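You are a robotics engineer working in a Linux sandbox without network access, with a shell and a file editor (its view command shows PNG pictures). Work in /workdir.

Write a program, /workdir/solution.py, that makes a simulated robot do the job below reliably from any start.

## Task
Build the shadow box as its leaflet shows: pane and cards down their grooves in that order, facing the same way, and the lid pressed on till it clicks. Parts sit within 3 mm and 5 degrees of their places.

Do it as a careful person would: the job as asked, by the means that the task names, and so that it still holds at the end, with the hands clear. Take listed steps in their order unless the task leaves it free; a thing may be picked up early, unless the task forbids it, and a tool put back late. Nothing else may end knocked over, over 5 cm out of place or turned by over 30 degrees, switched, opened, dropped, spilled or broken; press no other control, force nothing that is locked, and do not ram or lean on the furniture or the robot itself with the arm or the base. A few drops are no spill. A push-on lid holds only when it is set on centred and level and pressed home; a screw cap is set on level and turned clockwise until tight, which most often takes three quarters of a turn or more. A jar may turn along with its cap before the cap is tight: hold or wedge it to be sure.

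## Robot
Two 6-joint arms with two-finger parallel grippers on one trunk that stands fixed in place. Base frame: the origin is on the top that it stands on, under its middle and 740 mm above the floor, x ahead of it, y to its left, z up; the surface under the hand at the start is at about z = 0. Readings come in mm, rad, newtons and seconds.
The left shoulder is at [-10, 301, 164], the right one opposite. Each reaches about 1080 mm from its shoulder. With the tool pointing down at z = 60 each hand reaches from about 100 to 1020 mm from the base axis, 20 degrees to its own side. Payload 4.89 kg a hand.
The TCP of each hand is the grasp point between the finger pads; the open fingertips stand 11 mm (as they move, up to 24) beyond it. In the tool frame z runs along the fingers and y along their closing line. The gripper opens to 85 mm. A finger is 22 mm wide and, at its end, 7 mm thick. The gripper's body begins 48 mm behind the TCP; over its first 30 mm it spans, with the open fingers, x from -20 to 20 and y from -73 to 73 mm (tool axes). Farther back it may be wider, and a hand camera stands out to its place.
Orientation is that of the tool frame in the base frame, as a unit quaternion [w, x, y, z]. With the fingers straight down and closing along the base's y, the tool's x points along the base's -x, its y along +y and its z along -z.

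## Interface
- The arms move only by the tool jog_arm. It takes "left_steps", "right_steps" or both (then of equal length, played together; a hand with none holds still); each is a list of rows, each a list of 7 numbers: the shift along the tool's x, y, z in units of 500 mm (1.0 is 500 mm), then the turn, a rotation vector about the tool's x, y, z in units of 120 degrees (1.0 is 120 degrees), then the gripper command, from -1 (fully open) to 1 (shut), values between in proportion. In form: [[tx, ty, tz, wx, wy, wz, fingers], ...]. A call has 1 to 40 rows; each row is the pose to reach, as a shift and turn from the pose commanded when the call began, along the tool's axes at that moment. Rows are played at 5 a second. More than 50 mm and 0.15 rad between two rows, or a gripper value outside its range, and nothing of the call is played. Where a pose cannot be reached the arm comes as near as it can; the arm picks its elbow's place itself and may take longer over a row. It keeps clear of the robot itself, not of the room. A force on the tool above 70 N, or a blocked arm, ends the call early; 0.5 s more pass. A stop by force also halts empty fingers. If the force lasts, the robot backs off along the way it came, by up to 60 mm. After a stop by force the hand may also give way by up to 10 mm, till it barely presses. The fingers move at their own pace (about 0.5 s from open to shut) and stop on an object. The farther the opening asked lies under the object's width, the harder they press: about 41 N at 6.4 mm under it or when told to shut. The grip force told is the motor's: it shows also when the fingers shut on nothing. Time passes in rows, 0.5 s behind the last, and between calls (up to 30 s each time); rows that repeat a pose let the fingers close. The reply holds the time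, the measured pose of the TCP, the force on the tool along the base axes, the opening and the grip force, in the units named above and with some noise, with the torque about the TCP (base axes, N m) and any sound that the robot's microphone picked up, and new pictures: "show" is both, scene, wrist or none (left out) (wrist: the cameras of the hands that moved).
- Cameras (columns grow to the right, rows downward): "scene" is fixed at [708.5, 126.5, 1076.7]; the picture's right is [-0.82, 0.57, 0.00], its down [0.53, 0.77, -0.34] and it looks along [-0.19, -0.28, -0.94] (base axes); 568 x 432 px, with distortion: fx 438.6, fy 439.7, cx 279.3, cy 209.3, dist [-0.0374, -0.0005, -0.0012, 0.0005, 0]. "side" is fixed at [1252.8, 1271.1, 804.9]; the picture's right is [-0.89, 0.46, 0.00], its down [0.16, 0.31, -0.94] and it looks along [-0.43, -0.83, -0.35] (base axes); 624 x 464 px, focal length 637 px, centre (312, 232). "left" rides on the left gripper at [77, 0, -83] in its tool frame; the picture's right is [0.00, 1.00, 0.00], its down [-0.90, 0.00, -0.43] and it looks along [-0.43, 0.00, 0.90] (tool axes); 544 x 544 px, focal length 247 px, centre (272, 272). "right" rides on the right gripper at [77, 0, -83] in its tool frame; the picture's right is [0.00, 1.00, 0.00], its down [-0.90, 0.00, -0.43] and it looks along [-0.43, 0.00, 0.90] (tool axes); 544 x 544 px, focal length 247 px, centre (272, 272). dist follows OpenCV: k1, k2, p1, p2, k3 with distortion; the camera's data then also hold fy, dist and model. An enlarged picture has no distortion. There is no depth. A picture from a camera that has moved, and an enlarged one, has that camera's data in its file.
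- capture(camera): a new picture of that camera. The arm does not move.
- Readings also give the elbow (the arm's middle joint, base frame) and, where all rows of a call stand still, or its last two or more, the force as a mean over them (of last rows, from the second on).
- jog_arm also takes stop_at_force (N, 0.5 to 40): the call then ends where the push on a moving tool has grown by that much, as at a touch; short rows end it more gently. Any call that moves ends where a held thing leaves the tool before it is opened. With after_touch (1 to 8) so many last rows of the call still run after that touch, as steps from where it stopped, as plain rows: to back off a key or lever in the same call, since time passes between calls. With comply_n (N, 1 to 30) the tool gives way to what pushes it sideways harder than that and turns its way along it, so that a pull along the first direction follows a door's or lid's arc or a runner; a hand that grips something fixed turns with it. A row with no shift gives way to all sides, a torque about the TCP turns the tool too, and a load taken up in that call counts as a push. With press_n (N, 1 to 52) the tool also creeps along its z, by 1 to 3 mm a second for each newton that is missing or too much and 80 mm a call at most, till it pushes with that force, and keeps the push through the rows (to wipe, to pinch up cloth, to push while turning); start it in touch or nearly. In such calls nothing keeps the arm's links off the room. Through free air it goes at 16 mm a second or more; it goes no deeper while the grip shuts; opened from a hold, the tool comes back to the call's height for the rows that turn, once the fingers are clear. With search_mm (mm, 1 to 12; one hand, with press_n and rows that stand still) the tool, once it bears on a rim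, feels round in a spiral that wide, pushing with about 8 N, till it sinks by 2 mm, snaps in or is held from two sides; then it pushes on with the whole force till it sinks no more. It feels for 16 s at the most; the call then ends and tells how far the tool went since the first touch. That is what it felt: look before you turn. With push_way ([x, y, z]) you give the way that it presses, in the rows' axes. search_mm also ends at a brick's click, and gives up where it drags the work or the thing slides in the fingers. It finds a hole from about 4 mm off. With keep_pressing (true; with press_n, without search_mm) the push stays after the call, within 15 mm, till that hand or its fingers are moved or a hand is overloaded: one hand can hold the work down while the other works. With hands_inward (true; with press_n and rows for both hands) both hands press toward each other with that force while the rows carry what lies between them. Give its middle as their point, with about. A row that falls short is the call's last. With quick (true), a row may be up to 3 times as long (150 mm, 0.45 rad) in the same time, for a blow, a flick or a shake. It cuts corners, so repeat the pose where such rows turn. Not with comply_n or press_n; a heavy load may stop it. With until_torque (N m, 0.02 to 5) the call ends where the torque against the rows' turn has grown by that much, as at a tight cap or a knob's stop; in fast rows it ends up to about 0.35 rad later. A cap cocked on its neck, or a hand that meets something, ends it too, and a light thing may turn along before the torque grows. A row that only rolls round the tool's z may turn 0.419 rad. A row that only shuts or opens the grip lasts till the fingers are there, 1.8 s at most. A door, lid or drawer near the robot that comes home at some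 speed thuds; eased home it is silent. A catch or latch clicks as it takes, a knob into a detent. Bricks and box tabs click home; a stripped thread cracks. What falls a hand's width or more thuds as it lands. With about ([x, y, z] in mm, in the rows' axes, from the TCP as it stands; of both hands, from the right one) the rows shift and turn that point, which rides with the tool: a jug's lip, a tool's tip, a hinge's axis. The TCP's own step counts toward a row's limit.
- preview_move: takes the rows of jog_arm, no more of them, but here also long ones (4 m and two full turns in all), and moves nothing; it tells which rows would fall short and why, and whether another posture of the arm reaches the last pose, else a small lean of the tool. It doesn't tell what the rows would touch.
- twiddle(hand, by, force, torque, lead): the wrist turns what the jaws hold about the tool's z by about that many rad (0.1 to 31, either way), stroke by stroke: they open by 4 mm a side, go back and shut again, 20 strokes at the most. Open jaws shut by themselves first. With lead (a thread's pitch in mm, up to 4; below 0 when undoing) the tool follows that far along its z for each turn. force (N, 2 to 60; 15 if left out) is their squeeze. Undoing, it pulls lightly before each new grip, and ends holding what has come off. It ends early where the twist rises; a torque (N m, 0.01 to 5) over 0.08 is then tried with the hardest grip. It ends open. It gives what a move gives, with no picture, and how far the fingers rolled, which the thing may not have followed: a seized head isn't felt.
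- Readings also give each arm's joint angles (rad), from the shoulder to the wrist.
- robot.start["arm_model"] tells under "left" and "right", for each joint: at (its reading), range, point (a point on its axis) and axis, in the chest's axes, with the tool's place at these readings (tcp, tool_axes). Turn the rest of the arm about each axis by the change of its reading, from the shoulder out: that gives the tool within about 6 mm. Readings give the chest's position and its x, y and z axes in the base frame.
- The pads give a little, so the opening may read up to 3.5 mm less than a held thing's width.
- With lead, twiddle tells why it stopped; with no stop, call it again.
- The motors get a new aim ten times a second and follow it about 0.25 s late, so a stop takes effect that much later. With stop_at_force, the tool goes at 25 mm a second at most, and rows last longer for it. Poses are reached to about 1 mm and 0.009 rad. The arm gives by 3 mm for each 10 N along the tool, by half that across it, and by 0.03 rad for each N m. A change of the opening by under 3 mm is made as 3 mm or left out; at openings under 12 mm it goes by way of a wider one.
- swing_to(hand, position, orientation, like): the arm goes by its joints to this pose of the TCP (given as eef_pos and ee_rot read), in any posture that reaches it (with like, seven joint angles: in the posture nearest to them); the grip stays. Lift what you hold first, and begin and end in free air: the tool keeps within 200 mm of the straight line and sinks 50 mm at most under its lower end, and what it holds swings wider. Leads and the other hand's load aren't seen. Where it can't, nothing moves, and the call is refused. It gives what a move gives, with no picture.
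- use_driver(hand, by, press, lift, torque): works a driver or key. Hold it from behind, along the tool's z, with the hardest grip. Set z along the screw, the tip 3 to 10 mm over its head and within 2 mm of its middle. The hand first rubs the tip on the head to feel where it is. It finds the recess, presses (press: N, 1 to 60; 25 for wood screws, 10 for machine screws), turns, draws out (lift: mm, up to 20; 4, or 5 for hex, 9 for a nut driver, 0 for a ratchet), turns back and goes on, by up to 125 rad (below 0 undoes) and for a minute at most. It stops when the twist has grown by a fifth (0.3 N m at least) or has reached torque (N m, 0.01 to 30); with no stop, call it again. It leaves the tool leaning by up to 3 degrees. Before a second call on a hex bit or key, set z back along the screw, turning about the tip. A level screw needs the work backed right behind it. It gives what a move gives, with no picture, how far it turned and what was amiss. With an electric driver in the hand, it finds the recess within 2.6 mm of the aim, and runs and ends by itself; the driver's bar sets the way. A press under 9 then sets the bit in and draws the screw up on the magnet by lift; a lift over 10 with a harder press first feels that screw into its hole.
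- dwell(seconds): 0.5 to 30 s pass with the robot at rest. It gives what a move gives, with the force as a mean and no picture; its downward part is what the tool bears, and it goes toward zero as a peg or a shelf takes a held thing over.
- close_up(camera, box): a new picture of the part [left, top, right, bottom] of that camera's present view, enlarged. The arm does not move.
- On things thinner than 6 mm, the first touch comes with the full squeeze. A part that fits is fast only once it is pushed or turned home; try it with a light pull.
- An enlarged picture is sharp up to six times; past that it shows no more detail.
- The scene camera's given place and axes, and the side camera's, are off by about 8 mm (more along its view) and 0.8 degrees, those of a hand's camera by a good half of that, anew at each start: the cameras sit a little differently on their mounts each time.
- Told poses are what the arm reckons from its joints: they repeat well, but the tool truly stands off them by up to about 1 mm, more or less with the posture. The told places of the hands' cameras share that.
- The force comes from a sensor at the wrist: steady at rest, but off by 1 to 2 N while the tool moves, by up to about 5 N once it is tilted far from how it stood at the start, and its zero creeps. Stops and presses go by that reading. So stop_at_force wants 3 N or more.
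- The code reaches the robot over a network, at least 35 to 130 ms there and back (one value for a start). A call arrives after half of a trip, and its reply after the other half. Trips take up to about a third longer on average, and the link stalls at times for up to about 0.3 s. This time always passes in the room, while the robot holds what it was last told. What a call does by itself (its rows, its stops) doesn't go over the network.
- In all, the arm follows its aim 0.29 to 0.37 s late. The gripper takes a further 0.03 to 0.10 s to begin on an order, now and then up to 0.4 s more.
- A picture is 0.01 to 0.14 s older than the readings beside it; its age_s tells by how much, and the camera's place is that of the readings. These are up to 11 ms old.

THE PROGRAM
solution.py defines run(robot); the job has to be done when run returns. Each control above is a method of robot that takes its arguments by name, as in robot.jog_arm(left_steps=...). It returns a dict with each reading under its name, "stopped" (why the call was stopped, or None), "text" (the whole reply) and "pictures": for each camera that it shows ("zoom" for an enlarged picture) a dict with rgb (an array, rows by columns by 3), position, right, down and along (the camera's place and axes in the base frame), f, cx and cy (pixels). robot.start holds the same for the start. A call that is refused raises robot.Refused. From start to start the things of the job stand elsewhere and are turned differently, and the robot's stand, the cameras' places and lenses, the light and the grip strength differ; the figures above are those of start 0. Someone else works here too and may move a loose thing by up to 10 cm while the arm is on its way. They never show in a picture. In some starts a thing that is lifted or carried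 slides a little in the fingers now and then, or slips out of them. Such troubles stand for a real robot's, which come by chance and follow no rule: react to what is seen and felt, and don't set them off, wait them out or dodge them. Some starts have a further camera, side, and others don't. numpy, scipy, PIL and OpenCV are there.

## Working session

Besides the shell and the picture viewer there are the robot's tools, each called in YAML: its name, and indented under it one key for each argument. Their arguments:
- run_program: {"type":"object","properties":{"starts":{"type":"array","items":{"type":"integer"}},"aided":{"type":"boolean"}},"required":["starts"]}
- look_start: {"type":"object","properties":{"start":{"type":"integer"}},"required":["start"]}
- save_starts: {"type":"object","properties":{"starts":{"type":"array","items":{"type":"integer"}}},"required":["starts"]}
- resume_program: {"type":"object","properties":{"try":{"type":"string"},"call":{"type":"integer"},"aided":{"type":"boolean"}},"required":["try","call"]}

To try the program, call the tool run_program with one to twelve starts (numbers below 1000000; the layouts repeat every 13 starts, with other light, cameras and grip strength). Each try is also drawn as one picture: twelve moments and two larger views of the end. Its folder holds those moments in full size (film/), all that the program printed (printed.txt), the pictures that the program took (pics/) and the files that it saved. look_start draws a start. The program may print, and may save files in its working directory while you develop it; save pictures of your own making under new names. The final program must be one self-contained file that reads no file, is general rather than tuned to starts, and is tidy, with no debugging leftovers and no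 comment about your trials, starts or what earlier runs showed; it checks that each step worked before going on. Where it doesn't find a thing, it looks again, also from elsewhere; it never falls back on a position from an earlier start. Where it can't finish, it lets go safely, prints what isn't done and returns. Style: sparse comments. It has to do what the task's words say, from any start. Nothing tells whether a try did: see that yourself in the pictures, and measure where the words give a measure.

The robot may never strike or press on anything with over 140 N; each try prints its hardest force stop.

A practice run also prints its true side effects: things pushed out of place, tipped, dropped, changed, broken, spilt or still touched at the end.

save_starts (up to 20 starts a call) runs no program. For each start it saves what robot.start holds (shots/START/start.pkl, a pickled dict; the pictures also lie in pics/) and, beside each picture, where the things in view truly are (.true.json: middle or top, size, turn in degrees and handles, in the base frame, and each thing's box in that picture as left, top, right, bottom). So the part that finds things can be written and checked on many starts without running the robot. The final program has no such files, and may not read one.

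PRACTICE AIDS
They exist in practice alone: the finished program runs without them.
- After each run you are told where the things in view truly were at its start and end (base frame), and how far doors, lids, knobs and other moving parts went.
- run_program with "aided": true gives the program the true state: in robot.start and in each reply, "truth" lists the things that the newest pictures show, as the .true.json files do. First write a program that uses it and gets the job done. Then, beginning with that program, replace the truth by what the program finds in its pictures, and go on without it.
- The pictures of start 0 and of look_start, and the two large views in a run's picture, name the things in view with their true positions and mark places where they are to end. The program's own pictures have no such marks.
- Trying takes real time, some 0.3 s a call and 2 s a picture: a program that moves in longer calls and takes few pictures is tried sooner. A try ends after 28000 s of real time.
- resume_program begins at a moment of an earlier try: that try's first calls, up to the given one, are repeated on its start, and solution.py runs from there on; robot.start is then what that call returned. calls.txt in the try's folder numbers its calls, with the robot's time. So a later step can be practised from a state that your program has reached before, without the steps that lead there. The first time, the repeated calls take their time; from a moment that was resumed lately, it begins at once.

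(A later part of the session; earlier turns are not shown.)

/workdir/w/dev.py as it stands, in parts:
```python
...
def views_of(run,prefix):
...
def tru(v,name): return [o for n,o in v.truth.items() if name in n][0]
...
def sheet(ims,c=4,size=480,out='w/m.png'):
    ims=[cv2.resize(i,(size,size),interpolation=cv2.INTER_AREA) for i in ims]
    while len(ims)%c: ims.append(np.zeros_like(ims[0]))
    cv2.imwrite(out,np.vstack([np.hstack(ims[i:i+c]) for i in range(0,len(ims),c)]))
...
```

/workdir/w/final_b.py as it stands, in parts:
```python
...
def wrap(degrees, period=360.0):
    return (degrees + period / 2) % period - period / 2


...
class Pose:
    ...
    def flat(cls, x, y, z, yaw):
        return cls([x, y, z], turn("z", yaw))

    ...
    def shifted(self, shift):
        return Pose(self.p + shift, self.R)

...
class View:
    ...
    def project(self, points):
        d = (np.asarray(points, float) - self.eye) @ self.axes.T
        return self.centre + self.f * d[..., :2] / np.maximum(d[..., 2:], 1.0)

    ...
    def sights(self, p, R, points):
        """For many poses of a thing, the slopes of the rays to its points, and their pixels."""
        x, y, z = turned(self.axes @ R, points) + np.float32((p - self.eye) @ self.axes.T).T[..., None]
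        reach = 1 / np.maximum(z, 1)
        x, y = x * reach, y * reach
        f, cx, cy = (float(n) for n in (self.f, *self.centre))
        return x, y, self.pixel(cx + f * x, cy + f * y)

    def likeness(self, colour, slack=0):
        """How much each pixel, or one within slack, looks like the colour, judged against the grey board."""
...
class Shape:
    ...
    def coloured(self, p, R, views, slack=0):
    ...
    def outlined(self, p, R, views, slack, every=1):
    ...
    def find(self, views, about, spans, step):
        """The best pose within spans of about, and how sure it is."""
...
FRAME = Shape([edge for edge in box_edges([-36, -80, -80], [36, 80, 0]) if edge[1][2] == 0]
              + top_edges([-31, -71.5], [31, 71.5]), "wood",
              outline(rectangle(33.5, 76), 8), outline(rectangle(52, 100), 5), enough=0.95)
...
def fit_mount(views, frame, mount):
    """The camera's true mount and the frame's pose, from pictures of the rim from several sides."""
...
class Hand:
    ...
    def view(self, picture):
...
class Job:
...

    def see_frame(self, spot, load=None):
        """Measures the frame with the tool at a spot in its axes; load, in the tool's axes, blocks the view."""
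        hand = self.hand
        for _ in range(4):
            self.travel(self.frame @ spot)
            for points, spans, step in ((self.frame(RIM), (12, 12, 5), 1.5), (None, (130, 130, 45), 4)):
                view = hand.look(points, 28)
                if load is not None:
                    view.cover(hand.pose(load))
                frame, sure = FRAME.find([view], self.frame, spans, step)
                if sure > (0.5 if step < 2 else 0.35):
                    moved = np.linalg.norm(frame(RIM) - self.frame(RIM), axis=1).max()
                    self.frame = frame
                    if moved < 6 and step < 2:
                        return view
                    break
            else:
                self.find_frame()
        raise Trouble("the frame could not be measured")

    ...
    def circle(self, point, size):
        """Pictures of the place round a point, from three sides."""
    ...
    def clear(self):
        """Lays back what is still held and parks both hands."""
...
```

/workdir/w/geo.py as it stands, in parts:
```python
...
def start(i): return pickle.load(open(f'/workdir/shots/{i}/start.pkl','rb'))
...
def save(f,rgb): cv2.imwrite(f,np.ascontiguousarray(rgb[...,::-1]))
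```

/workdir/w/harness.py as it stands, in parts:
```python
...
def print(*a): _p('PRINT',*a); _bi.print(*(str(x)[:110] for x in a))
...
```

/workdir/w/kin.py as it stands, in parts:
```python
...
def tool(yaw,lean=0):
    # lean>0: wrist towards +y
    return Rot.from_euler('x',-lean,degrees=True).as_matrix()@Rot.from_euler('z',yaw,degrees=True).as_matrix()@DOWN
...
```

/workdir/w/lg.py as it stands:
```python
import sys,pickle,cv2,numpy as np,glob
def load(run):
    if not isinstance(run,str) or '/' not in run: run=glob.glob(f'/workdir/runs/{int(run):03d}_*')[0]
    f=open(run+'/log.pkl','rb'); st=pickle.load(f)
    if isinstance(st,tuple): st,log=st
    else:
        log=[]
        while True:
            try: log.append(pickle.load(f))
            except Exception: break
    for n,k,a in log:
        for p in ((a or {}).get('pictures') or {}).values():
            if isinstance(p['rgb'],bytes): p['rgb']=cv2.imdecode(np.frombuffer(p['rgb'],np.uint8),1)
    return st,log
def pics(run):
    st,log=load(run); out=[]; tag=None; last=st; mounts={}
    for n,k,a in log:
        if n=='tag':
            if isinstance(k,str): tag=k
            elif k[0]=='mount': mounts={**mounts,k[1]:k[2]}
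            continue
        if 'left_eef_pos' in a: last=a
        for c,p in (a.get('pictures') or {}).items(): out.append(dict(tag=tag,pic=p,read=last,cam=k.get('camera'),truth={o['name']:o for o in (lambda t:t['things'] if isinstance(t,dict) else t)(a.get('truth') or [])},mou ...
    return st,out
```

View /workdir/runs/026_start223/film.png

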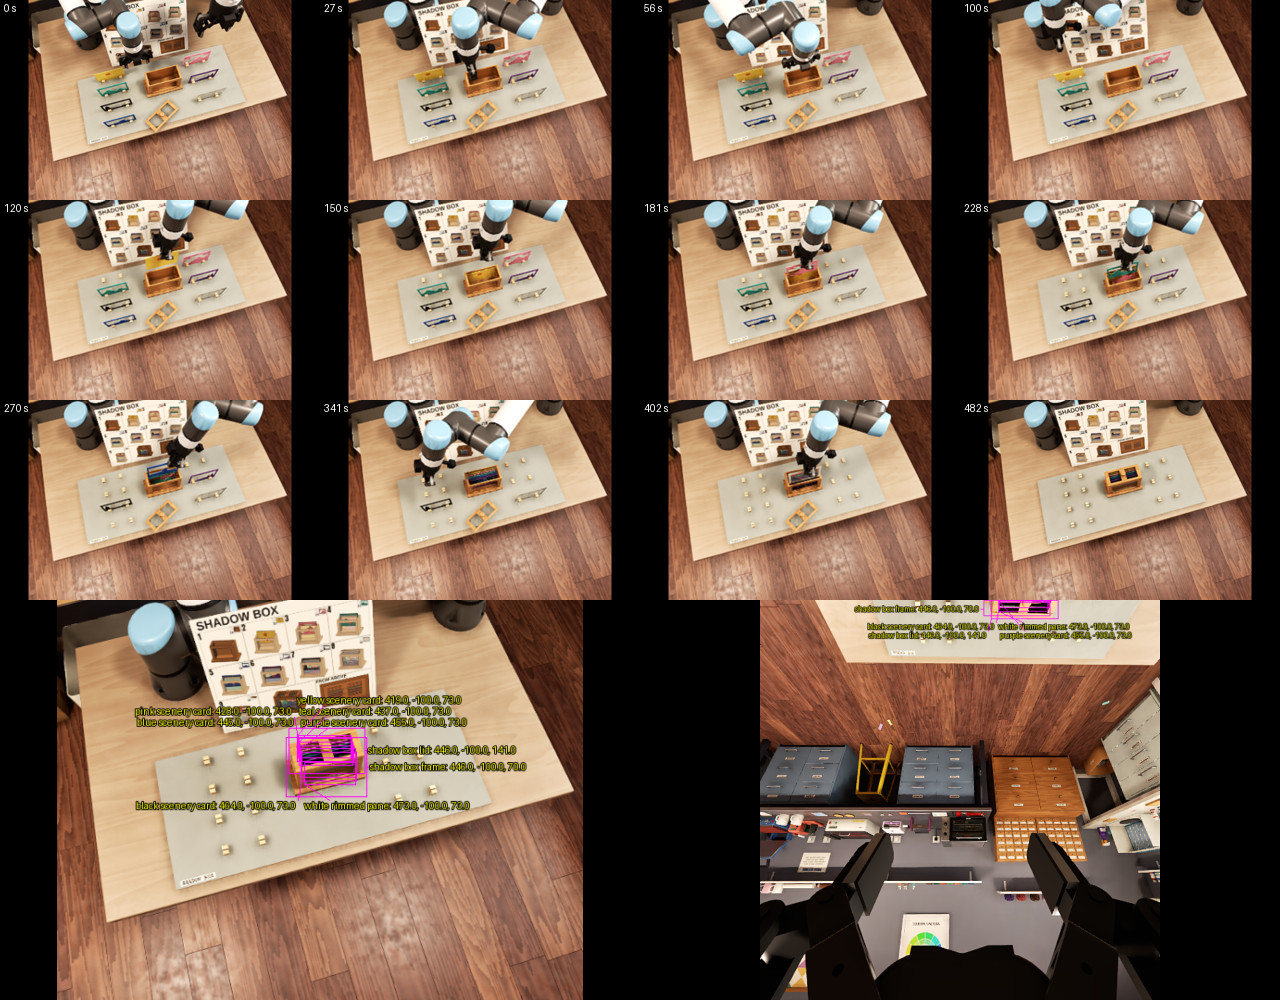

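run_program:
  starts: [227,228,229,230,231,232]

```text
start 227: the program ran to its end; ended at 484 s after 213 calls; force stops 0; side effects: none; picture: runs/027_start227/film.png
truly, at the start (base frame, mm): shadow box frame middle [445.0, 0.0, 70.0], turned 90.0 degrees; white rimmed pane middle [571.0, 220.0, 59.0], turned 90.0 degrees; black scenery card middle [501.0, -220.0, 59.0], turned 90.0 degrees; purple scenery card middle [472.0, 220.0, 59.0], turned 90.0 degrees; blue scenery card middle [580.0, -220.0, 59.0], turned 90.0 degrees; teal scenery card middle [420.0, -220.0, 59.0], turned 90.0 degrees; pink scenery card middle [370.0, 220.0, 59.0], turned 90.0 degrees; yellow scenery card middle [341.0, -220.0, 59.0], turned 90.0 degrees; shadow box lid middle [580.0, 0.0, 26.0], turned 90.0 degrees
truly, at the end (base frame, mm): shadow box frame middle [444.0, -1.0, 70.0], turned 90.0 degrees; white rimmed pane middle [471.0, -1.0, 73.0], turned 90.0 degrees; black scenery card middle [462.0, -1.0, 73.0], turned 90.0 degrees; purple scenery card middle [453.0, -1.0, 73.0], turned 90.0 degrees; blue scenery card middle [444.0, -1.0, 73.0], turned 90.0 degrees; teal scenery card middle [435.0, -1.0, 73.0], turned 90.0 degrees; pink scenery card middle [426.0, -1.0, 73.0], turned 90.0 degrees; yellow scenery card middle [417.0, -1.0, 73.0], turned 90.0 degrees; shadow box lid middle [444.0, -1.0, 141.0], turned 90.0 degrees

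start 228: the program ran to its end; ended at 767 s after 320 calls; force stops 0; side effects: none; picture: runs/027_start228/film.png
truly, at the start (base frame, mm): shadow box frame middle [445.0, -50.0, 70.0], turned 90.0 degrees; white rimmed pane middle [573.0, 144.0, 59.0], turned 90.0 degrees; black scenery card middle [502.0, -296.0, 59.0], turned 90.0 degrees; purple scenery card middle [473.0, 144.0, 59.0], turned 90.0 degrees; blue scenery card middle [581.0, -296.0, 59.0], turned 90.0 degrees; teal scenery card middle [421.0, -296.0, 59.0], turned 90.0 degrees; pink scenery card middle [372.0, 144.0, 59.0], turned 90.0 degrees; yellow scenery card middle [342.0, -296.0, 59.0], turned 90.0 degrees; shadow box lid middle [590.0, -45.0, 26.0], turned -58.0 degrees; shadow box board middle [471.0, -76.0, 13.0], turned 90.0 degrees; shadow box leaflet middle [165.0, -10.0, 133.0], turned 90.0 degrees
truly, at the end (base frame, mm): shadow box frame middle [445.0, -50.0, 70.0], turned 90.0 degrees; white rimmed pane middle [472.0, -51.0, 73.0], turned 90.0 degrees; black scenery card middle [464.0, -50.0, 73.0], turned 90.0 degrees; purple scenery card middle [454.0, -51.0, 73.0], turned 90.0 degrees; blue scenery card middle [445.0, -50.0, 73.0], turned 90.0 degrees; teal scenery card middle [436.0, -51.0, 73.0], turned 90.0 degrees; pink scenery card middle [427.0, -50.0, 73.0], turned 90.0 degrees; yellow scenery card middle [419.0, -50.0, 73.0], turned 90.0 degrees; shadow box lid middle [445.0, -50.0, 141.0], turned -90.0 degrees
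pink: the right arm did not get through: stopped in row 9 (right hand): the held thing left the tool; the commanded pose is now the measured one
pink: the frame could not be measured
pink: the left arm did not get through: stopped in row 6 (left hand): the held thing left the tool; the commanded pose is now the measured one

start 229: the program ran to its end; ended at 475 s after 228 calls; force stops 0; side effects: none; picture: runs/027_start229/film.png
truly, at the start (base frame, mm): shadow box frame middle [445.0, 50.0, 70.0], turned 90.0 degrees; white rimmed pane middle [585.0, 287.0, 59.0], turned 90.0 degrees; black scenery card middle [515.0, -153.0, 59.0], turned 90.0 degrees; purple scenery card middle [485.0, 287.0, 59.0], turned 90.0 degrees; blue scenery card middle [594.0, -153.0, 59.0], turned 90.0 degrees; teal scenery card middle [434.0, -153.0, 59.0], turned 90.0 degrees; pink scenery card middle [384.0, 287.0, 59.0], turned 90.0 degrees; yellow scenery card middle [355.0, -153.0, 59.0], turned 90.0 degrees; shadow box lid middle [591.0, 23.0, 26.0], turned 87.0 degrees
truly, at the end (base frame, mm): shadow box frame middle [445.0, 50.0, 70.0], turned 90.0 degrees; white rimmed pane middle [472.0, 51.0, 73.0], turned 90.0 degrees; black scenery card middle [462.0, 50.0, 73.0], turned 90.0 degrees; purple scenery card middle [454.0, 50.0, 73.0], turned 90.0 degrees; blue scenery card middle [445.0, 50.0, 73.0], turned 90.0 degrees; teal scenery card middle [436.0, 51.0, 73.0], turned 90.0 degrees; pink scenery card middle [427.0, 51.0, 73.0], turned 90.0 degrees; yellow scenery card middle [418.0, 50.0, 73.0], turned 90.0 degrees; shadow box lid middle [445.0, 50.0, 141.0], turned 90.0 degrees

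start 230: the program ran to its end; ended at 450 s after 192 calls; force stops 0; side effects: none; picture: runs/027_start230/film.png
truly, at the start (base frame, mm): shadow box frame middle [445.0, 0.0, 70.0], turned 90.0 degrees; white rimmed pane middle [577.0, 206.0, 59.0], turned 90.0 degrees; black scenery card middle [510.0, -234.0, 59.0], turned 90.0 degrees; purple scenery card middle [477.0, 205.0, 59.0], turned 90.0 degrees; blue scenery card middle [589.0, -234.0, 59.0], turned 90.0 degrees; teal scenery card middle [429.0, -235.0, 59.0], turned 90.0 degrees; pink scenery card middle [376.0, 205.0, 59.0], turned 90.0 degrees; yellow scenery card middle [350.0, -236.0, 59.0], turned 90.0 degrees; shadow box lid middle [587.0, -14.0, 26.0], turned 90.0 degrees
truly, at the end (base frame, mm): shadow box frame middle [444.0, -1.0, 70.0], turned 90.0 degrees; white rimmed pane middle [471.0, -1.0, 73.0], turned 90.0 degrees; black scenery card middle [462.0, 0.0, 73.0], turned 90.0 degrees; purple scenery card middle [453.0, -1.0, 73.0], turned 90.0 degrees; blue scenery card middle [444.0, -1.0, 73.0], turned 90.0 degrees; teal scenery card middle [436.0, -1.0, 73.0], turned 90.0 degrees; pink scenery card middle [426.0, -2.0, 73.0], turned 90.0 degrees; yellow scenery card middle [417.0, -1.0, 73.0], turned 90.0 degrees; shadow box lid middle [444.0, -1.0, 141.0], turned 90.0 degrees

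start 231: the program ran to its end; ended at 726 s after 323 calls; force stops 0; side effects: none; picture: runs/027_start231/film.png
truly, at the start (base frame, mm): shadow box frame middle [445.0, 100.0, 70.0], turned 90.0 degrees; white rimmed pane middle [576.0, 331.0, 59.0], turned 91.0 degrees; black scenery card middle [511.0, -110.0, 59.0], turned 91.0 degrees; purple scenery card middle [476.0, 330.0, 59.0], turned 91.0 degrees; blue scenery card middle [589.0, -109.0, 59.0], turned 91.0 degrees; teal scenery card middle [429.0, -111.0, 59.0], turned 91.0 degrees; pink scenery card middle [374.0, 329.0, 59.0], turned 91.0 degrees; yellow scenery card middle [350.0, -111.0, 59.0], turned 91.0 degrees; shadow box lid middle [587.0, 111.0, 26.0], turned 91.0 degrees; shadow box board middle [477.0, 110.0, 13.0], turned 91.0 degrees
truly, at the end (base frame, mm): shadow box frame middle [446.0, 100.0, 70.0], turned 90.0 degrees; white rimmed pane middle [474.0, 100.0, 73.0], turned 90.0 degrees; black scenery card middle [464.0, 100.0, 73.0], turned 90.0 degrees; purple scenery card middle [456.0, 101.0, 73.0], turned 90.0 degrees; blue scenery card middle [446.0, 101.0, 73.0], turned 90.0 degrees; teal scenery card middle [437.0, 100.0, 73.0], turned 89.0 degrees; pink scenery card middle [428.0, 101.0, 73.0], turned 90.0 degrees; yellow scenery card middle [419.0, 100.0, 73.0], turned 90.0 degrees; shadow box lid middle [446.0, 100.0, 141.0], turned 89.0 degrees
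pane: the left arm did not get through: stopped in row 4 (left hand): the held thing left the tool; the commanded pose is now the measured one
lid: the fingers shut on nothing
lid: the right arm did not get through: stopped in row 8 (right hand): the held thing left the tool; the commanded pose is now the measured one

start 232: the program ran to its end; ended at 694 s after 292 calls; force stops 0; side effects: none; picture: runs/027_start232/film.png
truly, at the start (base frame, mm): shadow box frame middle [445.0, 50.0, 70.0], turned 90.0 degrees; white rimmed pane middle [577.0, 280.0, 59.0], turned 90.0 degrees; black scenery card middle [506.0, -160.0, 59.0], turned 90.0 degrees; purple scenery card middle [478.0, 280.0, 59.0], turned 90.0 degrees; blue scenery card middle [584.0, -161.0, 59.0], turned 90.0 degrees; teal scenery card middle [424.0, -160.0, 59.0], turned 90.0 degrees; pink scenery card middle [376.0, 280.0, 59.0], turned 90.0 degrees; yellow scenery card middle [346.0, -160.0, 59.0], turned 90.0 degrees; shadow box lid middle [589.0, 92.0, 26.0], turned 98.0 degrees
truly, at the end (base frame, mm): shadow box frame middle [445.0, 50.0, 70.0], turned 90.0 degrees; white rimmed pane middle [472.0, 50.0, 73.0], turned 90.0 degrees; black scenery card middle [463.0, 50.0, 73.0], turned 90.0 degrees; purple scenery card middle [455.0, 49.0, 73.0], turned 90.0 degrees; blue scenery card middle [445.0, 51.0, 73.0], turned 90.0 degrees; teal scenery card middle [436.0, 50.0, 73.0], turned 90.0 degrees; pink scenery card middle [427.0, 49.0, 73.0], turned 90.0 degrees; yellow scenery card middle [418.0, 50.0, 73.0], turned 90.0 degrees; shadow box lid middle [445.0, 50.0, 141.0], turned 90.0 degrees
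pane: it does not go into its groove
```

View /workdir/runs/027_start228/film.png

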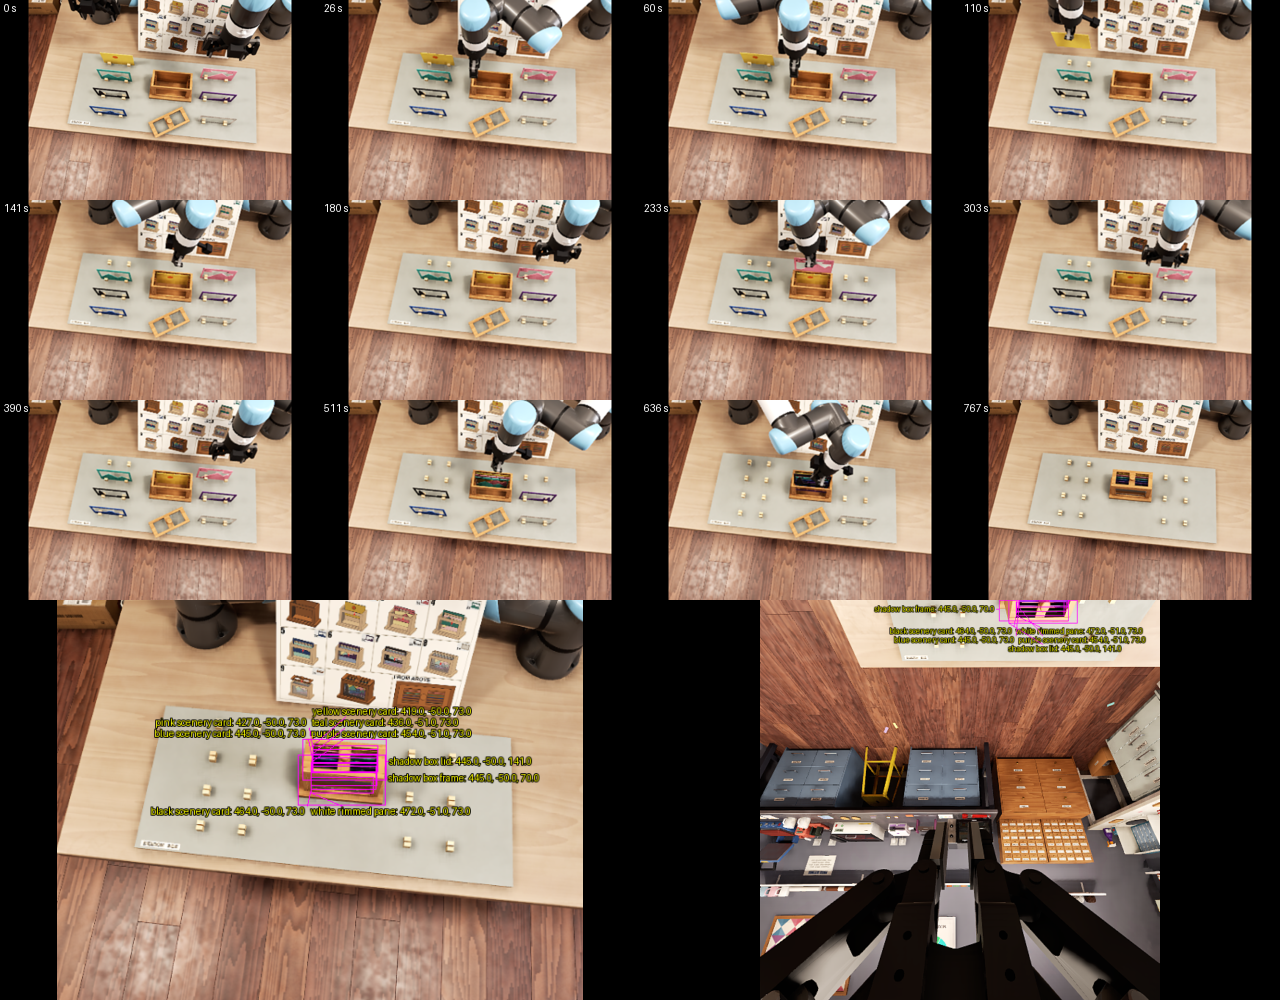

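```bash
cd /workdir; ls runs/027_start228 runs/027_start228/pics | head -40; ls runs/027_start228/pics | wc -l; sed -n 55,160p runs/027_start228/calls.txt | cut -c1-200
```

```text
runs/027_start228:
calls.txt
film
film.png
pics
printed.txt
solution.py

runs/027_start228/pics:
000_left.json
000_left.png
000_right.json
000_right.png
000_scene.json
000_scene.png
000_side.json
000_side.png
004_zoom.json
004_zoom.png
005_zoom.json
005_zoom.png
006_zoom.json
006_zoom.png
009_zoom.json
009_zoom.png
011_zoom.json
011_zoom.png
015_zoom.json
015_zoom.png
018_zoom.json
018_zoom.png
023_zoom.json
023_zoom.png
025_zoom.json
025_zoom.png
029_zoom.json
029_zoom.png
032_zoom.json
032_zoom.png
035_zoom.json
152
55 144.0 s jog_arm
56 144.1 s close_up
57 146.8 s jog_arm
58 149.2 s jog_arm
59 151.0 s jog_arm
60 153.2 s jog_arm
61 154.3 s jog_arm
62 155.5 s jog_arm
63 157.1 s jog_arm
64 158.2 s jog_arm
65 159.9 s jog_arm
66 161.5 s jog_arm
67 162.8 s jog_arm
68 168.0 s jog_arm
69 169.2 s jog_arm
70 174.5 s jog_arm
71 174.7 s close_up
72 179.6 s jog_arm
73 184.6 s jog_arm
74 184.7 s close_up
75 189.7 s jog_arm
76 189.8 s close_up
77 197.6 s jog_arm
78 197.7 s close_up
79 202.7 s jog_arm
80 207.7 s jog_arm
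81 207.8 s close_up
82 212.7 s jog_arm
83 212.9 s close_up
84 220.1 s jog_arm
85 223.0 s jog_arm
86 225.5 s jog_arm
87 227.2 s jog_arm
88 230.6 s jog_arm
89 233.0 s jog_arm
90 233.1 s close_up
91 233.6 s capture
92 235.2 s jog_arm
93 235.3 s close_up
94 235.8 s capture
95 241.2 s jog_arm
96 241.3 s close_up
97 241.4 s close_up
98 241.6 s close_up
99 248.5 s jog_arm
100 248.6 s close_up
101 249.1 s capture
102 250.7 s jog_arm
103 250.9 s close_up
104 251.3 s capture
105 252.9 s jog_arm
106 254.1 s jog_arm
107 255.6 s jog_arm
108 256.8 s jog_arm
109 258.5 s jog_arm
110 260.9 s jog_arm
111 270.9 s jog_arm
112 272.6 s jog_arm
113 274.2 s jog_arm
114 277.1 s jog_arm
115 282.3 s jog_arm
116 287.4 s jog_arm
117 287.6 s close_up
118 293.0 s jog_arm
119 298.0 s jog_arm
120 298.1 s close_up
121 303.1 s jog_arm
122 308.0 s jog_arm
123 308.2 s close_up
124 313.1 s jog_arm
125 313.3 s close_up
126 321.3 s jog_arm
127 321.4 s close_up
128 326.4 s jog_arm
129 331.4 s jog_arm
130 331.5 s close_up
131 336.5 s jog_arm
132 336.6 s close_up
133 344.2 s jog_arm
134 347.1 s jog_arm
135 349.6 s jog_arm
136 350.8 s jog_arm
137 352.5 s jog_arm
138 354.2 s jog_arm
139 355.4 s jog_arm
140 356.5 s jog_arm
141 358.3 s jog_arm
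142 359.8 s jog_arm
143 361.8 s jog_arm
144 366.9 s jog_arm
145 368.5 s jog_arm
146 369.6 s jog_arm
147 374.8 s jog_arm
148 374.9 s close_up
149 380.3 s jog_arm
150 385.3 s jog_arm
151 385.4 s close_up
152 390.4 s jog_arm
153 395.3 s jog_arm
154 395.5 s close_up
155 400.4 s jog_arm
156 400.6 s close_up
157 408.4 s jog_arm
158 408.6 s close_up
159 413.5 s jog_arm
160 418.5 s jog_arm
```

```bash
cd /workdir && python3 - <<'E'
from PIL import Image, ImageDraw
import glob
fs=[glob.glob(f'runs/027_start228/pics/{n:03d}_*.png')[0] for n in (90,91,93,94,97,100,101,103)]
W=Image.new('RGB',(1600,800))
for i,f in enumerate(fs):
    im=Image.open(f).convert('RGB').resize((400,400)); ImageDraw.Draw(im).text((5,5),f[-14:],fill='red'); W.paste(im,(i%4*400,i//4*400))
W.save('w/v228.png')
E
```

```text
Traceback (most recent call last):
  File "<stdin>", line 3, in <module>
IndexError: list index out of range
```

View /workdir/w/v228.png

```text
The path /workdir/w/v228.png does not exist. Please provide a valid path.
```

```bash
cd /workdir && ls runs/027_start228/pics/*.png | sed 's/.*\///' | tr '\n' ' '
```

```text
000_left.png 000_right.png 000_scene.png 000_side.png 004_zoom.png 005_zoom.png 006_zoom.png 009_zoom.png 011_zoom.png 015_zoom.png 018_zoom.png 023_zoom.png 025_zoom.png 029_zoom.png 032_zoom.png 035_zoom.png 036_zoom.png 037_zoom.png 040_zoom.png 055_zoom.png 067_zoom.png 073_zoom.png 091_zoom.png 095_zoom.png 098_zoom.png 100_zoom.png 104_zoom.png 106_zoom.png 115_zoom.png 116_left.png 118_zoom.png 119_left.png 121_zoom.png 122_zoom.png 123_zoom.png 126_zoom.png 127_left.png 129_zoom.png 130_left.png 145_zoom.png 148_zoom.png 152_zoom.png 154_zoom.png 157_zoom.png 160_zoom.png 162_zoom.png 180_zoom.png 183_zoom.png 187_zoom.png 189_zoom.png 191_zoom.png 195_zoom.png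 197_zoom.png 205_zoom.png 213_zoom.png 219_zoom.png 226_zoom.png 233_zoom.png 240_zoom.png 251_zoom.png 259_zoom.png 265_zoom.png 271_zoom.png 279_zoom.png 284_zoom.png 290_zoom.png 298_zoom.png 304_zoom.png 317_zoom.png 331_zoom.png 332_left.png 334_zoom.png 340_zoom.png 342_zoom.png 348_zoom.png 357_zoom.png 
```

```bash
cd /workdir && python3 - <<'E'
from PIL import Image, ImageDraw
import glob
fs=[glob.glob(f'runs/027_start228/pics/{n:03d}_*.png')[0] for n in (115,116,118,119,122,126,127,191)]
W=Image.new('RGB',(1600,800))
for i,f in enumerate(fs):
    im=Image.open(f).convert('RGB').resize((400,400)); ImageDraw.Draw(im).text((5,5),f[-14:],fill='red'); W.paste(im,(i%4*400,i//4*400))
W.save('w/v228.png')
E
```

```text
(no output)
```

View /workdir/w/v228.png

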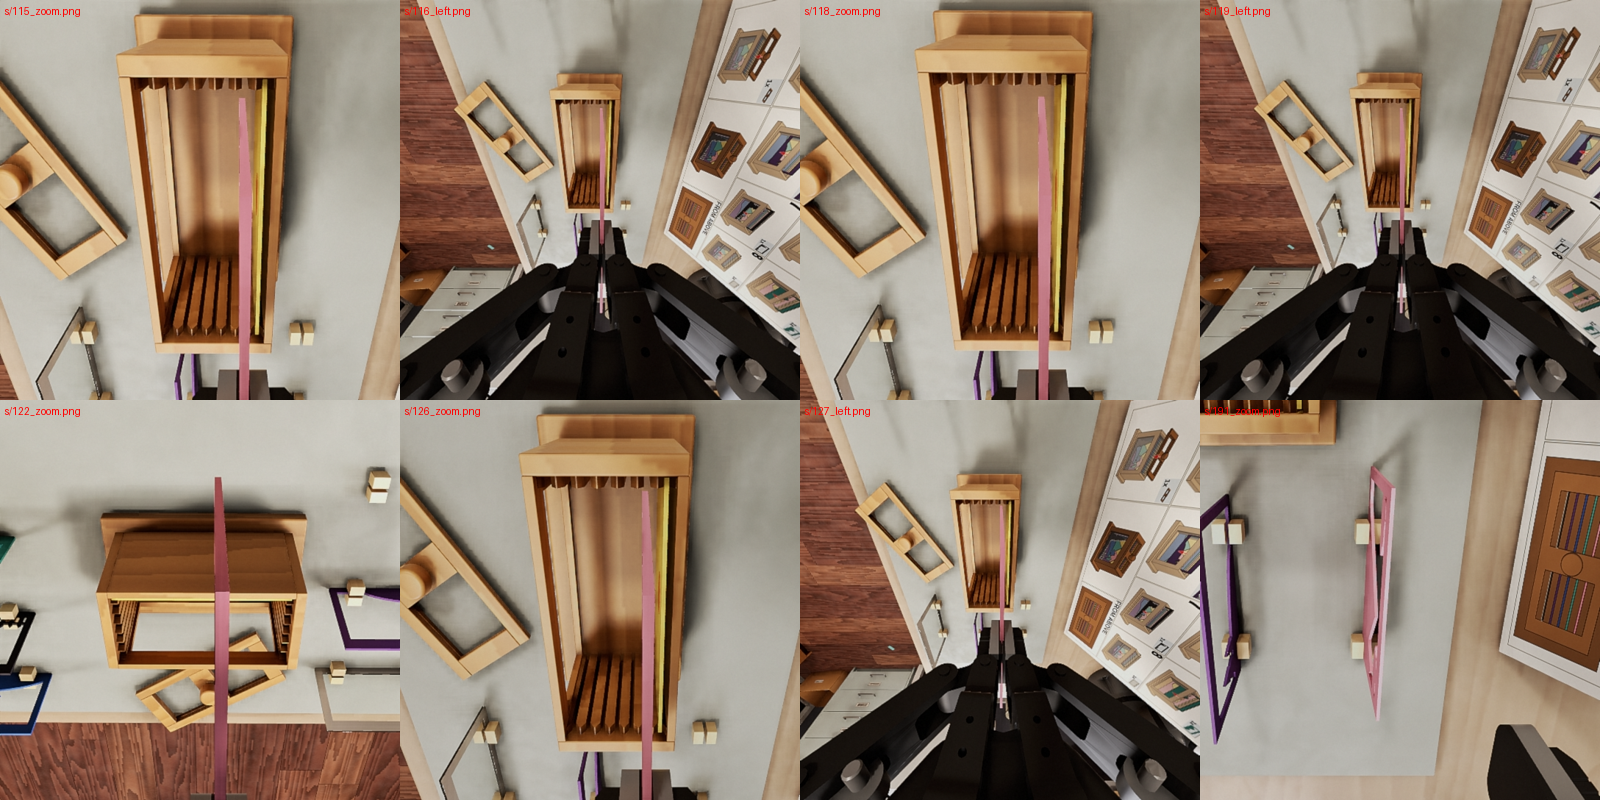

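```bash
cd /workdir && cat w/dev.py | head -60; cat runs/027_start228/pics/115_zoom.json; echo; cat runs/027_start228/pics/000_left.json
```

```text
import sys,time; sys.path.insert(0,'w')
from lg import *
np.set_printoptions(precision=2,suppress=True,linewidth=200)
import glob as _g
for f in ('a_base','b_fit','b_find','c_hand','c_plan','d_job'): exec(open(f'/workdir/src/{f}.py').read())
def views_of(run,prefix):
    st,P=pics('runs/'+run)
    class R: start=st
    H={s:Hand(R,s) for s in('left','right')}
    for p in P:
        if not (p['tag'] or '').startswith(prefix): continue
        h=H[p['cam']]; h.reply=p['read']; h.mount=p['mounts'].get(p['cam'],h.mount)
        v=h.view(p['pic']); v.truth=p['truth']; v.tag=p['tag']; v.hand=h; v.tool=h.pose; v.opening=float(h.read('opening'))
        yield v
def tru(v,name): return [o for n,o in v.truth.items() if name in n][0]
def draw(v,shape,pose,label='',size=480,im=None):
    if im is None: im=np.ascontiguousarray(v.rgb[...,::-1].astype(np.uint8))
    uv=v.project(pose(shape.points)); fc=shape.facing(pose.p[None],pose.R[None],v)[0]
    for q,s in zip(uv[fc],v.shows(uv)[fc]): cv2.circle(im,tuple(int(c) for c in np.clip((q-0.5)*16,-1e5,1e5)),14,(0,255,0) if s else (0,0,255),-1,cv2.LINE_AA,4)
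    cv2.putText(im,label,(4,16),0,0.55,(255,0,255),1)
    return im
def sheet(ims,c=4,size=480,out='w/m.png'):
    ims=[cv2.resize(i,(size,size),interpolation=cv2.INTER_AREA) for i in ims]
    while len(ims)%c: ims.append(np.zeros_like(ims[0]))
    cv2.imwrite(out,np.vstack([np.hstack(ims[i:i+c]) for i in range(0,len(ims),c)]))
def groups(run,prefix='circle'):
    G={}
    for v in views_of(run,prefix): G.setdefault(v.tag.split()[-1],[]).append(v)
    return G
def bgr(v): return np.ascontiguousarray(v.rgb[...,::-1].astype(np.uint8))
def circles(run,limit=99):
    """lists of views, one per circle"""
    st,log=load('runs/'+run)
    class R: start=st
    H={s:Hand(R,s) for s in('left','right')}; last=st; tag=''; mounts={}; cur=[]; c=0; out=0
    ends={int(l.split()[0]) for l in open('runs/'+run+'/log.txt') if ' hunt ' in l}
    for n,k,a in log:
        if n=='tag':
            if isinstance(k,str): tag=k
            elif k[0]=='mount': mounts[k[1]]=k[2]
            continue
        c+=1+(a.get('stopped')=='let go by the harness')
        if 'left_eef_pos' in a: last=a
        for cam,p in (a.get('pictures') or {}).items():
            if not tag.startswith('circle'): continue
            h=H[k['camera']]; h.reply=last; h.mount=mounts[h.side]; v=h.view(p); v.call=c; v.name=tag.split()[-1]
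            t=a.get('truth') or []; v.truth={o['name']:o for o in (t['things'] if isinstance(t,dict) else t)}
            cur.append(v)
            if c in ends:
                yield cur; cur=[]; out+=1
                if out>=limit: return
    if cur: yield cur
def dataset(pat='*'):
    import pickle,glob
    for fn in sorted(glob.glob(f'/workdir/w/set/{pat}.pkl')):
        d=pickle.load(open(fn,'rb')); V=[]
        for e in d['views']:
            v=View.__new__(View); v.__dict__.update(e); v.rgb=cv2.imdecode(e['png'],1).astype(np.float32); v.maps={}
            v.clear=np.unpackbits(e['clear'])[:v.rgb[...,0].size].reshape(v.rgb.shape[:2]); V.append(v)
        yield fn.split('/')[-1][:-4],d['name'],Pose(*d['P']),Pose.flat(*(d['frame'] or (445,0))[:2],130,0),V
{"position": [427.6, -144.1, 338.8], "right": [-1.0, -0.0053, -0.003], "down": [-0.0061, 0.8124, 0.583], "along": [-0.0007, 0.583, -0.8124], "f": 600.9, "cx": 325.4, "cy": 437.1, "age_s": 0.019}
{"position": [386.3, 98.8, 482.8], "right": [-0.0001, 1.0, 0.0008], "down": [0.9018, -0.0002, 0.432], "along": [0.432, 0.0007, -0.9018], "f": 247.4, "cx": 272.0, "cy": 272.0, "age_s": 0.046}
```

```bash
cd /workdir && ls shots | head -3; cat > w/raw.py <<'E'
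from dev import *
import json,pickle,glob
from PIL import Image
_st=pickle.load(open(sorted(glob.glob('/workdir/shots/*/start.pkl'))[0],'rb'))
class _R: start=_st
def rawview(run,n,side,mount=None,opening=85):
    f=glob.glob(f'/workdir/runs/{run}/pics/{n:03d}_*.png')[0]; pic=json.load(open(f[:-3]+'json')); pic['rgb']=np.array(Image.open(f).convert('RGB'))
    h=Hand(_R,side); told=np.array([pic[k] for k in('right','down','along')])
    R=Rotation.from_matrix(told.T@h.told_in_tool); p=pic['position']-told.T@h.mount[:3]; q=R.as_quat()
    h.reply={side+'_eef_pos':p,side+'_ee_rot':[q[3],*q[:3]],side+'_opening':opening}
    if mount is not None: h.mount=mount
    v=h.view(pic); v.tool=h.pose; v.hand=h
    return v
def rawcal(run,ns,side,frame):
    V=[rawview(run,n,side) for n in ns]
    return fit_mount(V,frame,V[0].hand.mount)
E
cat > w/t90.py <<'E'
from raw import *
run='027_start228'; F=Pose.flat(445,-50,130,0)
for ns in ((9,11,15,18),(23,25,29,32)):
    m,fr,s=rawcal(run,ns,'left',F); print(m,fr.p,fr.yaw,s)
    if ns[0]==9: m0=m
    else: m1=m
for m in (m0,m1):
  for n in (115,118,126,129,205,213):
    v=rawview(run,n,'left',m,1.6)
    p,s=FRAME.find([v],F,(12,12,5),1.5); at=p.p[None],p.R[None],[v]
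    print(n,v.tool.p,p.p,round(p.yaw,2),round(s,2),'col',FRAME.coloured(*at),'out',FRAME.outlined(*at,0.25))
E
export PYTHONPATH=$PYTHONPATH:w; python3 w/t90.py
```

```text
0
1
10
[  -2.05  -30.91 -111.3     0.      0.     -0.  ] [443.99 -48.53 130.45] 0.1943650217104611 0.890625
[   0.04  -30.99 -105.39    0.01    0.      0.  ] [445.3  -49.59 129.65] -0.05468904230896123 0.91875
115 [426.58 -55.08 270.16] [444.38 -48.23 129.96] 0.33 0.45 col [0.6] out [0.71]
118 [426.44 -53.89 271.34] [444.27 -48.24 130.04] 0.33 0.44 col [0.57] out [0.72]
126 [426.43 -54.74 272.6 ] [444.11 -48.26 130.07] 0.32 0.41 col [0.55] out [0.71]
129 [425.68 -53.84 271.5 ] [444.51 -48.25 130.04] 0.31 0.42 col [0.55] out [0.72]
205 [425.6  -55.1  270.45] [444.37 -48.27 129.96] 0.29 0.51 col [0.68] out [0.71]
213 [443.58 -54.07 271.5 ] [444.36 -48.26 130.07] 0.29 0.52 col [0.68] out [0.73]
115 [426.58 -55.08 270.16] [440.37 -59.21 130.43] 0.26 0.32 col [0.75] out [0.46]
118 [426.44 -53.89 271.34] [440.3  -59.06 130.31] 0.26 0.32 col [0.74] out [0.49]
126 [426.43 -54.74 272.6 ] [440.26 -59.1  130.35] 0.36 0.33 col [0.72] out [0.5]
129 [425.68 -53.84 271.5 ] [440.55 -58.98 130.19] 0.25 0.35 col [0.73] out [0.51]
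205 [425.6  -55.1  270.45] [441.37 -59.19 126.6 ] 0.32 0.33 col [0.76] out [0.49]
213 [443.58 -54.07 271.5 ] [441.63 -58.87 126.21] 0.18 0.4 col [0.79] out [0.5]
```

```bash
cd /workdir && cat > w/t90.py <<'E'
from raw import *
run='027_start228'; F=Pose.flat(445,-50,130,0)
m,fr,s=rawcal(run,(9,11,15,18),'left',F)
ims=[]
for n in (115,126,205,213):
    v=rawview(run,n,'left',m,1.6)
    p,s=FRAME.find([v],F,(12,12,5),1.5); at=p.p[None],p.R[None]
    L=v.likeness('wood')
    for nm,sp in (('own',FRAME.spots),('beside',FRAME.beside)):
        px=v.sights(*at,sp)[2][0]; sh=v.clear.take(px)>0; print(n,nm,L.take(px)[sh].mean().round(2),L.take(px)[sh].round(1))
    px=v.sights(*at,FRAME.spots)[2][0]; print(v.rgb.reshape(-1,3)[px][::4].tolist())
    im=cv2.cvtColor((L*255).astype(np.uint8),cv2.COLOR_GRAY2BGR)
    for sp,c in ((FRAME.spots,(0,255,0)),(FRAME.beside,(0,0,255))):
        for q in v.project(p(sp)): cv2.circle(im,tuple(int(x) for x in q),3,c,-1)
    ims.append(im)
sheet(ims,4,400)
E
export PYTHONPATH=$PYTHONPATH:w; python3 w/t90.py
```

```text
115 own 0.6 [1.  0.8 0.  0.8 1.  1.  0.2 0.3 1.  1.  0.  0.1 1.  1.  0.1 0.  1.  1.  0.4 0.  0.9 1.  0.4 0.2 0.9 1.  0.  0.1 0.8 1.  0.9 0.1]
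115 beside 0.05 [0.  0.  0.  0.  0.  0.  0.  0.6 0.  0.  0.  0. ]
[[179.0, 118.0, 62.0], [196.0, 146.0, 83.0], [210.0, 169.0, 104.0], [217.0, 180.0, 123.0], [222.0, 187.0, 134.0], [222.0, 188.0, 137.0], [216.0, 179.0, 129.0], [225.0, 192.0, 140.0]]
126 own 0.55 [1.  0.9 0.  0.6 1.  1.  0.  0.2 1.  1.  0.  0.  1.  1.  0.  0.  0.9 1.  0.3 0.  0.8 1.  0.2 0.  0.9 1.  0.  0.  0.7 1.  1.  0. ]
126 beside 0.0 [0. 0. 0. 0. 0. 0. 0. 0. 0. 0. 0. 0.]
[[166.0, 110.0, 58.0], [181.0, 133.0, 76.0], [195.0, 157.0, 99.0], [201.0, 167.0, 114.0], [204.0, 171.0, 122.0], [204.0, 172.0, 124.0], [200.0, 166.0, 118.0], [206.0, 175.0, 128.0]]
205 own 0.68 [1.  0.9 0.2 0.9 1.  1.  0.3 0.5 1.  1.  0.3 0.2 1.  1.  0.3 0.1 1.  1.  0.5 0.1 1.  1.  0.5 0.4 1.  1.  0.  0.4 1.  1.  1.  0.2]
205 beside 0.07 [0.  0.  0.  0.  0.  0.  0.  0.9 0.  0.  0.  0. ]
[[187.0, 124.0, 66.0], [205.0, 155.0, 90.0], [220.0, 176.0, 111.0], [228.0, 190.0, 131.0], [230.0, 195.0, 140.0], [231.0, 195.0, 143.0], [227.0, 188.0, 136.0], [234.0, 199.0, 146.0]]
213 own 0.68 [1.  1.  0.  0.8 1.  1.  0.2 0.4 1.  1.  0.3 0.1 1.  1.  0.4 0.  1.  1.  0.7 0.  1.  1.  0.7 0.2 1.  1.  0.7 0.2 0.9 1.  1.  0.1]
213 beside 0.06 [0.  0.  0.  0.  0.  0.  0.7 0.  0.  0.  0.  0. ]
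[[182.0, 125.0, 67.0], [188.0, 138.0, 76.0], [194.0, 145.0, 82.0], [194.0, 145.0, 82.0], [197.0, 150.0, 87.0], [200.0, 156.0, 96.0], [205.0, 163.0, 107.0], [220.0, 186.0, 133.0]]
```

View /workdir/w/m.png

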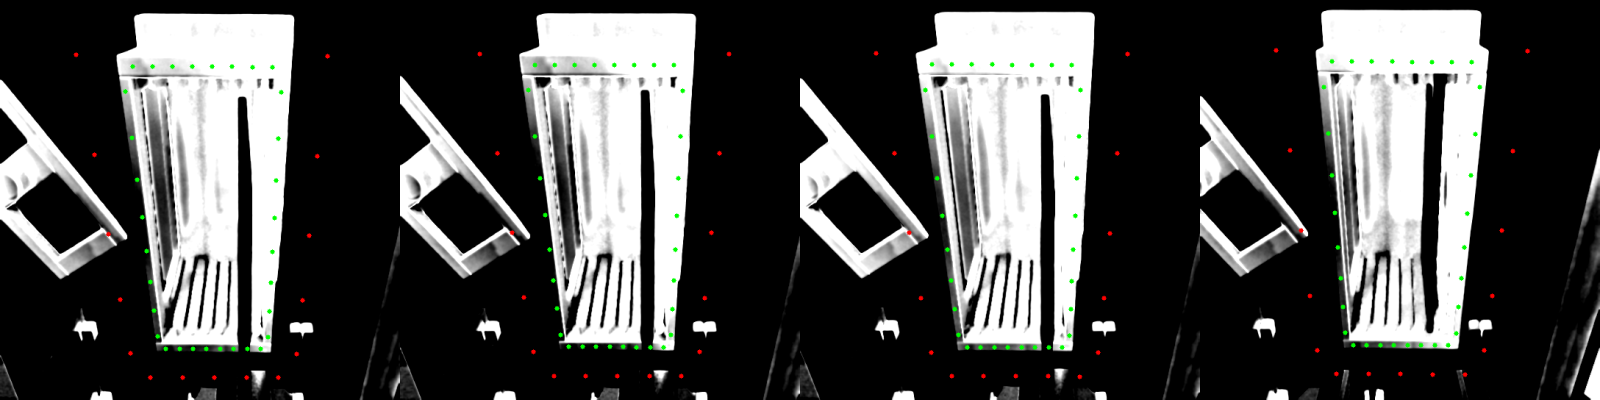

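```bash
cd /workdir && cat > w/t91.py <<'E'
# true and false frame fits on see_frame pictures of harness runs
from dev import *
import glob,os,pickle
rng=np.random.default_rng(0); rows=[]
def parts(p,s,v):
    at=p.p[None],p.R[None],[v]; c=FRAME.coloured(*at)[0]; return c, s/max(min(c/FRAME.enough,1),1e-6)
runs=[os.path.basename(os.path.dirname(f)) for f in sorted(glob.glob('runs/0[12]*/log.pkl'))]
seen=set()
for run in runs:
    if run[4:] in seen: continue
    try: V=[v for v in views_of(run,'see_frame') if v.f>300]
    except Exception as e: print(run,'skip',e); continue
    V=[v for v in V if any('box frame' in n for n in v.truth)]
    if len(V)<3: continue
    seen.add(run[4:]); V=[V[i] for i in rng.choice(len(V),3,replace=False)]; out=[]
    for v in V:
        t=tru(v,'box frame'); F=Pose.flat(*t['centre'][:2],130,wrap(t['yaw']-90,180))
        p,s=FRAME.find([v],F,(12,12,5),1.5); err=np.linalg.norm(p.p-F.p); c,e=parts(p,s,v); rows.append((run,1,err,c,e)); out.append(f'{c:.2f}/{e:.2f}')
        a=rng.uniform(0,2*np.pi); d=rng.uniform(18,60); a=rng.choice([a,np.pi/2,-np.pi/2])
        G=F.shifted([d*np.cos(a),d*np.sin(a),0]); p,s=FRAME.find([v],G,(12,12,5),1.5); err=np.linalg.norm(p.p-F.p); c,e=parts(p,s,v); rows.append((run,0,err,c,e)); out.append(f'[{err:.0f} {c:.2f}/{e:.2f}]')
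    print(run,*out,flush=True)
pickle.dump(rows,open('w/t91.pkl','wb'))
E
export PYTHONPATH=$PYTHONPATH:w; timeout 570 python3 w/t91.py
```

```text
010_start101 0.93/0.73 [39 0.58/0.27] 0.90/0.84 [40 0.81/0.48] 0.94/0.82 [52 0.77/0.31]
010_start103 0.95/0.80 [34 0.74/0.35] 0.90/0.84 [44 0.34/0.10] 0.97/0.84 [30 0.82/0.33]
010_start105 1.00/0.75 [34 0.95/0.36] 0.99/0.82 [47 0.80/0.44] 0.86/0.71 [37 0.75/0.35]
010_start106 0.84/0.74 [27 0.58/0.42] 0.91/0.75 [38 0.63/0.36] 0.85/0.72 [46 0.57/0.34]
010_start107 0.99/0.83 [31 0.86/0.30] 0.99/0.86 [35 0.88/0.36] 0.94/0.80 [43 0.81/0.34]
010_start108 1.00/0.87 [32 0.85/0.37] 1.00/0.71 [31 0.79/0.46] 0.97/0.81 [8 0.88/0.52]
010_start110 0.69/0.83 [15 0.62/0.36] 0.78/0.83 [36 0.79/0.37] 0.94/0.81 [8 0.81/0.56]
010_start112 0.97/0.76 [29 0.84/0.36] 0.97/0.83 [30 0.90/0.50] 0.97/0.83 [30 0.76/0.35]
013_start125 0.98/0.83 [45 0.84/0.29] 0.82/0.81 [36 0.72/0.47] 1.00/0.83 [35 0.88/0.46]
013_start126 0.97/0.81 [61 0.37/0.11] 0.93/0.75 [13 0.79/0.40] 1.00/0.78 [50 0.85/0.44]
013_start127 0.90/0.75 [19 0.82/0.57] 0.96/0.77 [22 0.62/0.24] 0.86/0.75 [37 0.72/0.42]
013_start128 0.82/0.75 [37 0.70/0.47] 0.96/0.77 [54 0.25/0.20] 0.97/0.77 [12 0.89/0.57]
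014_start129 0.92/0.79 [19 0.64/0.30] 0.86/0.79 [45 0.82/0.47] 0.82/0.77 [17 0.57/0.23]
014_start130 1.00/0.82 [22 0.56/0.27] 1.00/0.76 [42 0.85/0.42] 0.99/0.81 [22 0.90/0.51]
014_start131 0.82/0.76 [22 0.75/0.51] 0.90/0.73 [8 0.96/0.45] 0.87/0.77 [53 0.70/0.30]
014_start133 1.00/0.82 [42 0.48/0.13] 0.84/0.82 [46 0.70/0.47] 0.88/0.79 [8 0.88/0.46]
018_start201 0.89/0.74 [48 0.75/0.30] 0.96/0.71 [20 0.88/0.53] 0.96/0.79 [49 0.85/0.31]
020_start209 0.93/0.70 [51 0.56/0.21] 0.83/0.73 [43 0.75/0.26] 0.80/0.74 [55 0.70/0.28]
020_start210 0.94/0.79 [52 0.50/0.12] 0.81/0.79 [20 0.77/0.36] 0.85/0.76 [32 0.84/0.45]
020_start214 0.88/0.82 [67 0.80/0.29] 0.81/0.79 [9 0.58/0.43] 0.84/0.69 [34 0.84/0.37]
020_start215 0.95/0.70 [28 0.83/0.42] 0.97/0.74 [71 0.26/0.10] 0.93/0.76 [62 0.58/0.23]
020_start219 0.97/0.71 [8 0.86/0.48] 1.00/0.73 [68 0.27/0.13] 0.92/0.73 [44 0.79/0.29]
020_start220 0.80/0.78 [57 0.50/0.19] 0.88/0.71 [25 0.46/0.17] 0.88/0.74 [18 0.72/0.52]
023_start216 0.93/0.75 [8 0.68/0.48] 0.80/0.75 [21 0.73/0.55] 1.00/0.66 [52 0.77/0.39]
024_start211 0.97/0.70 [40 0.82/0.45] 0.99/0.81 [49 0.89/0.28] 0.96/0.72 [46 0.87/0.45]
024_start213 0.97/0.73 [27 0.80/0.31] 0.95/0.76 [40 0.74/0.46] 1.00/0.64 [58 0.89/0.22]
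```

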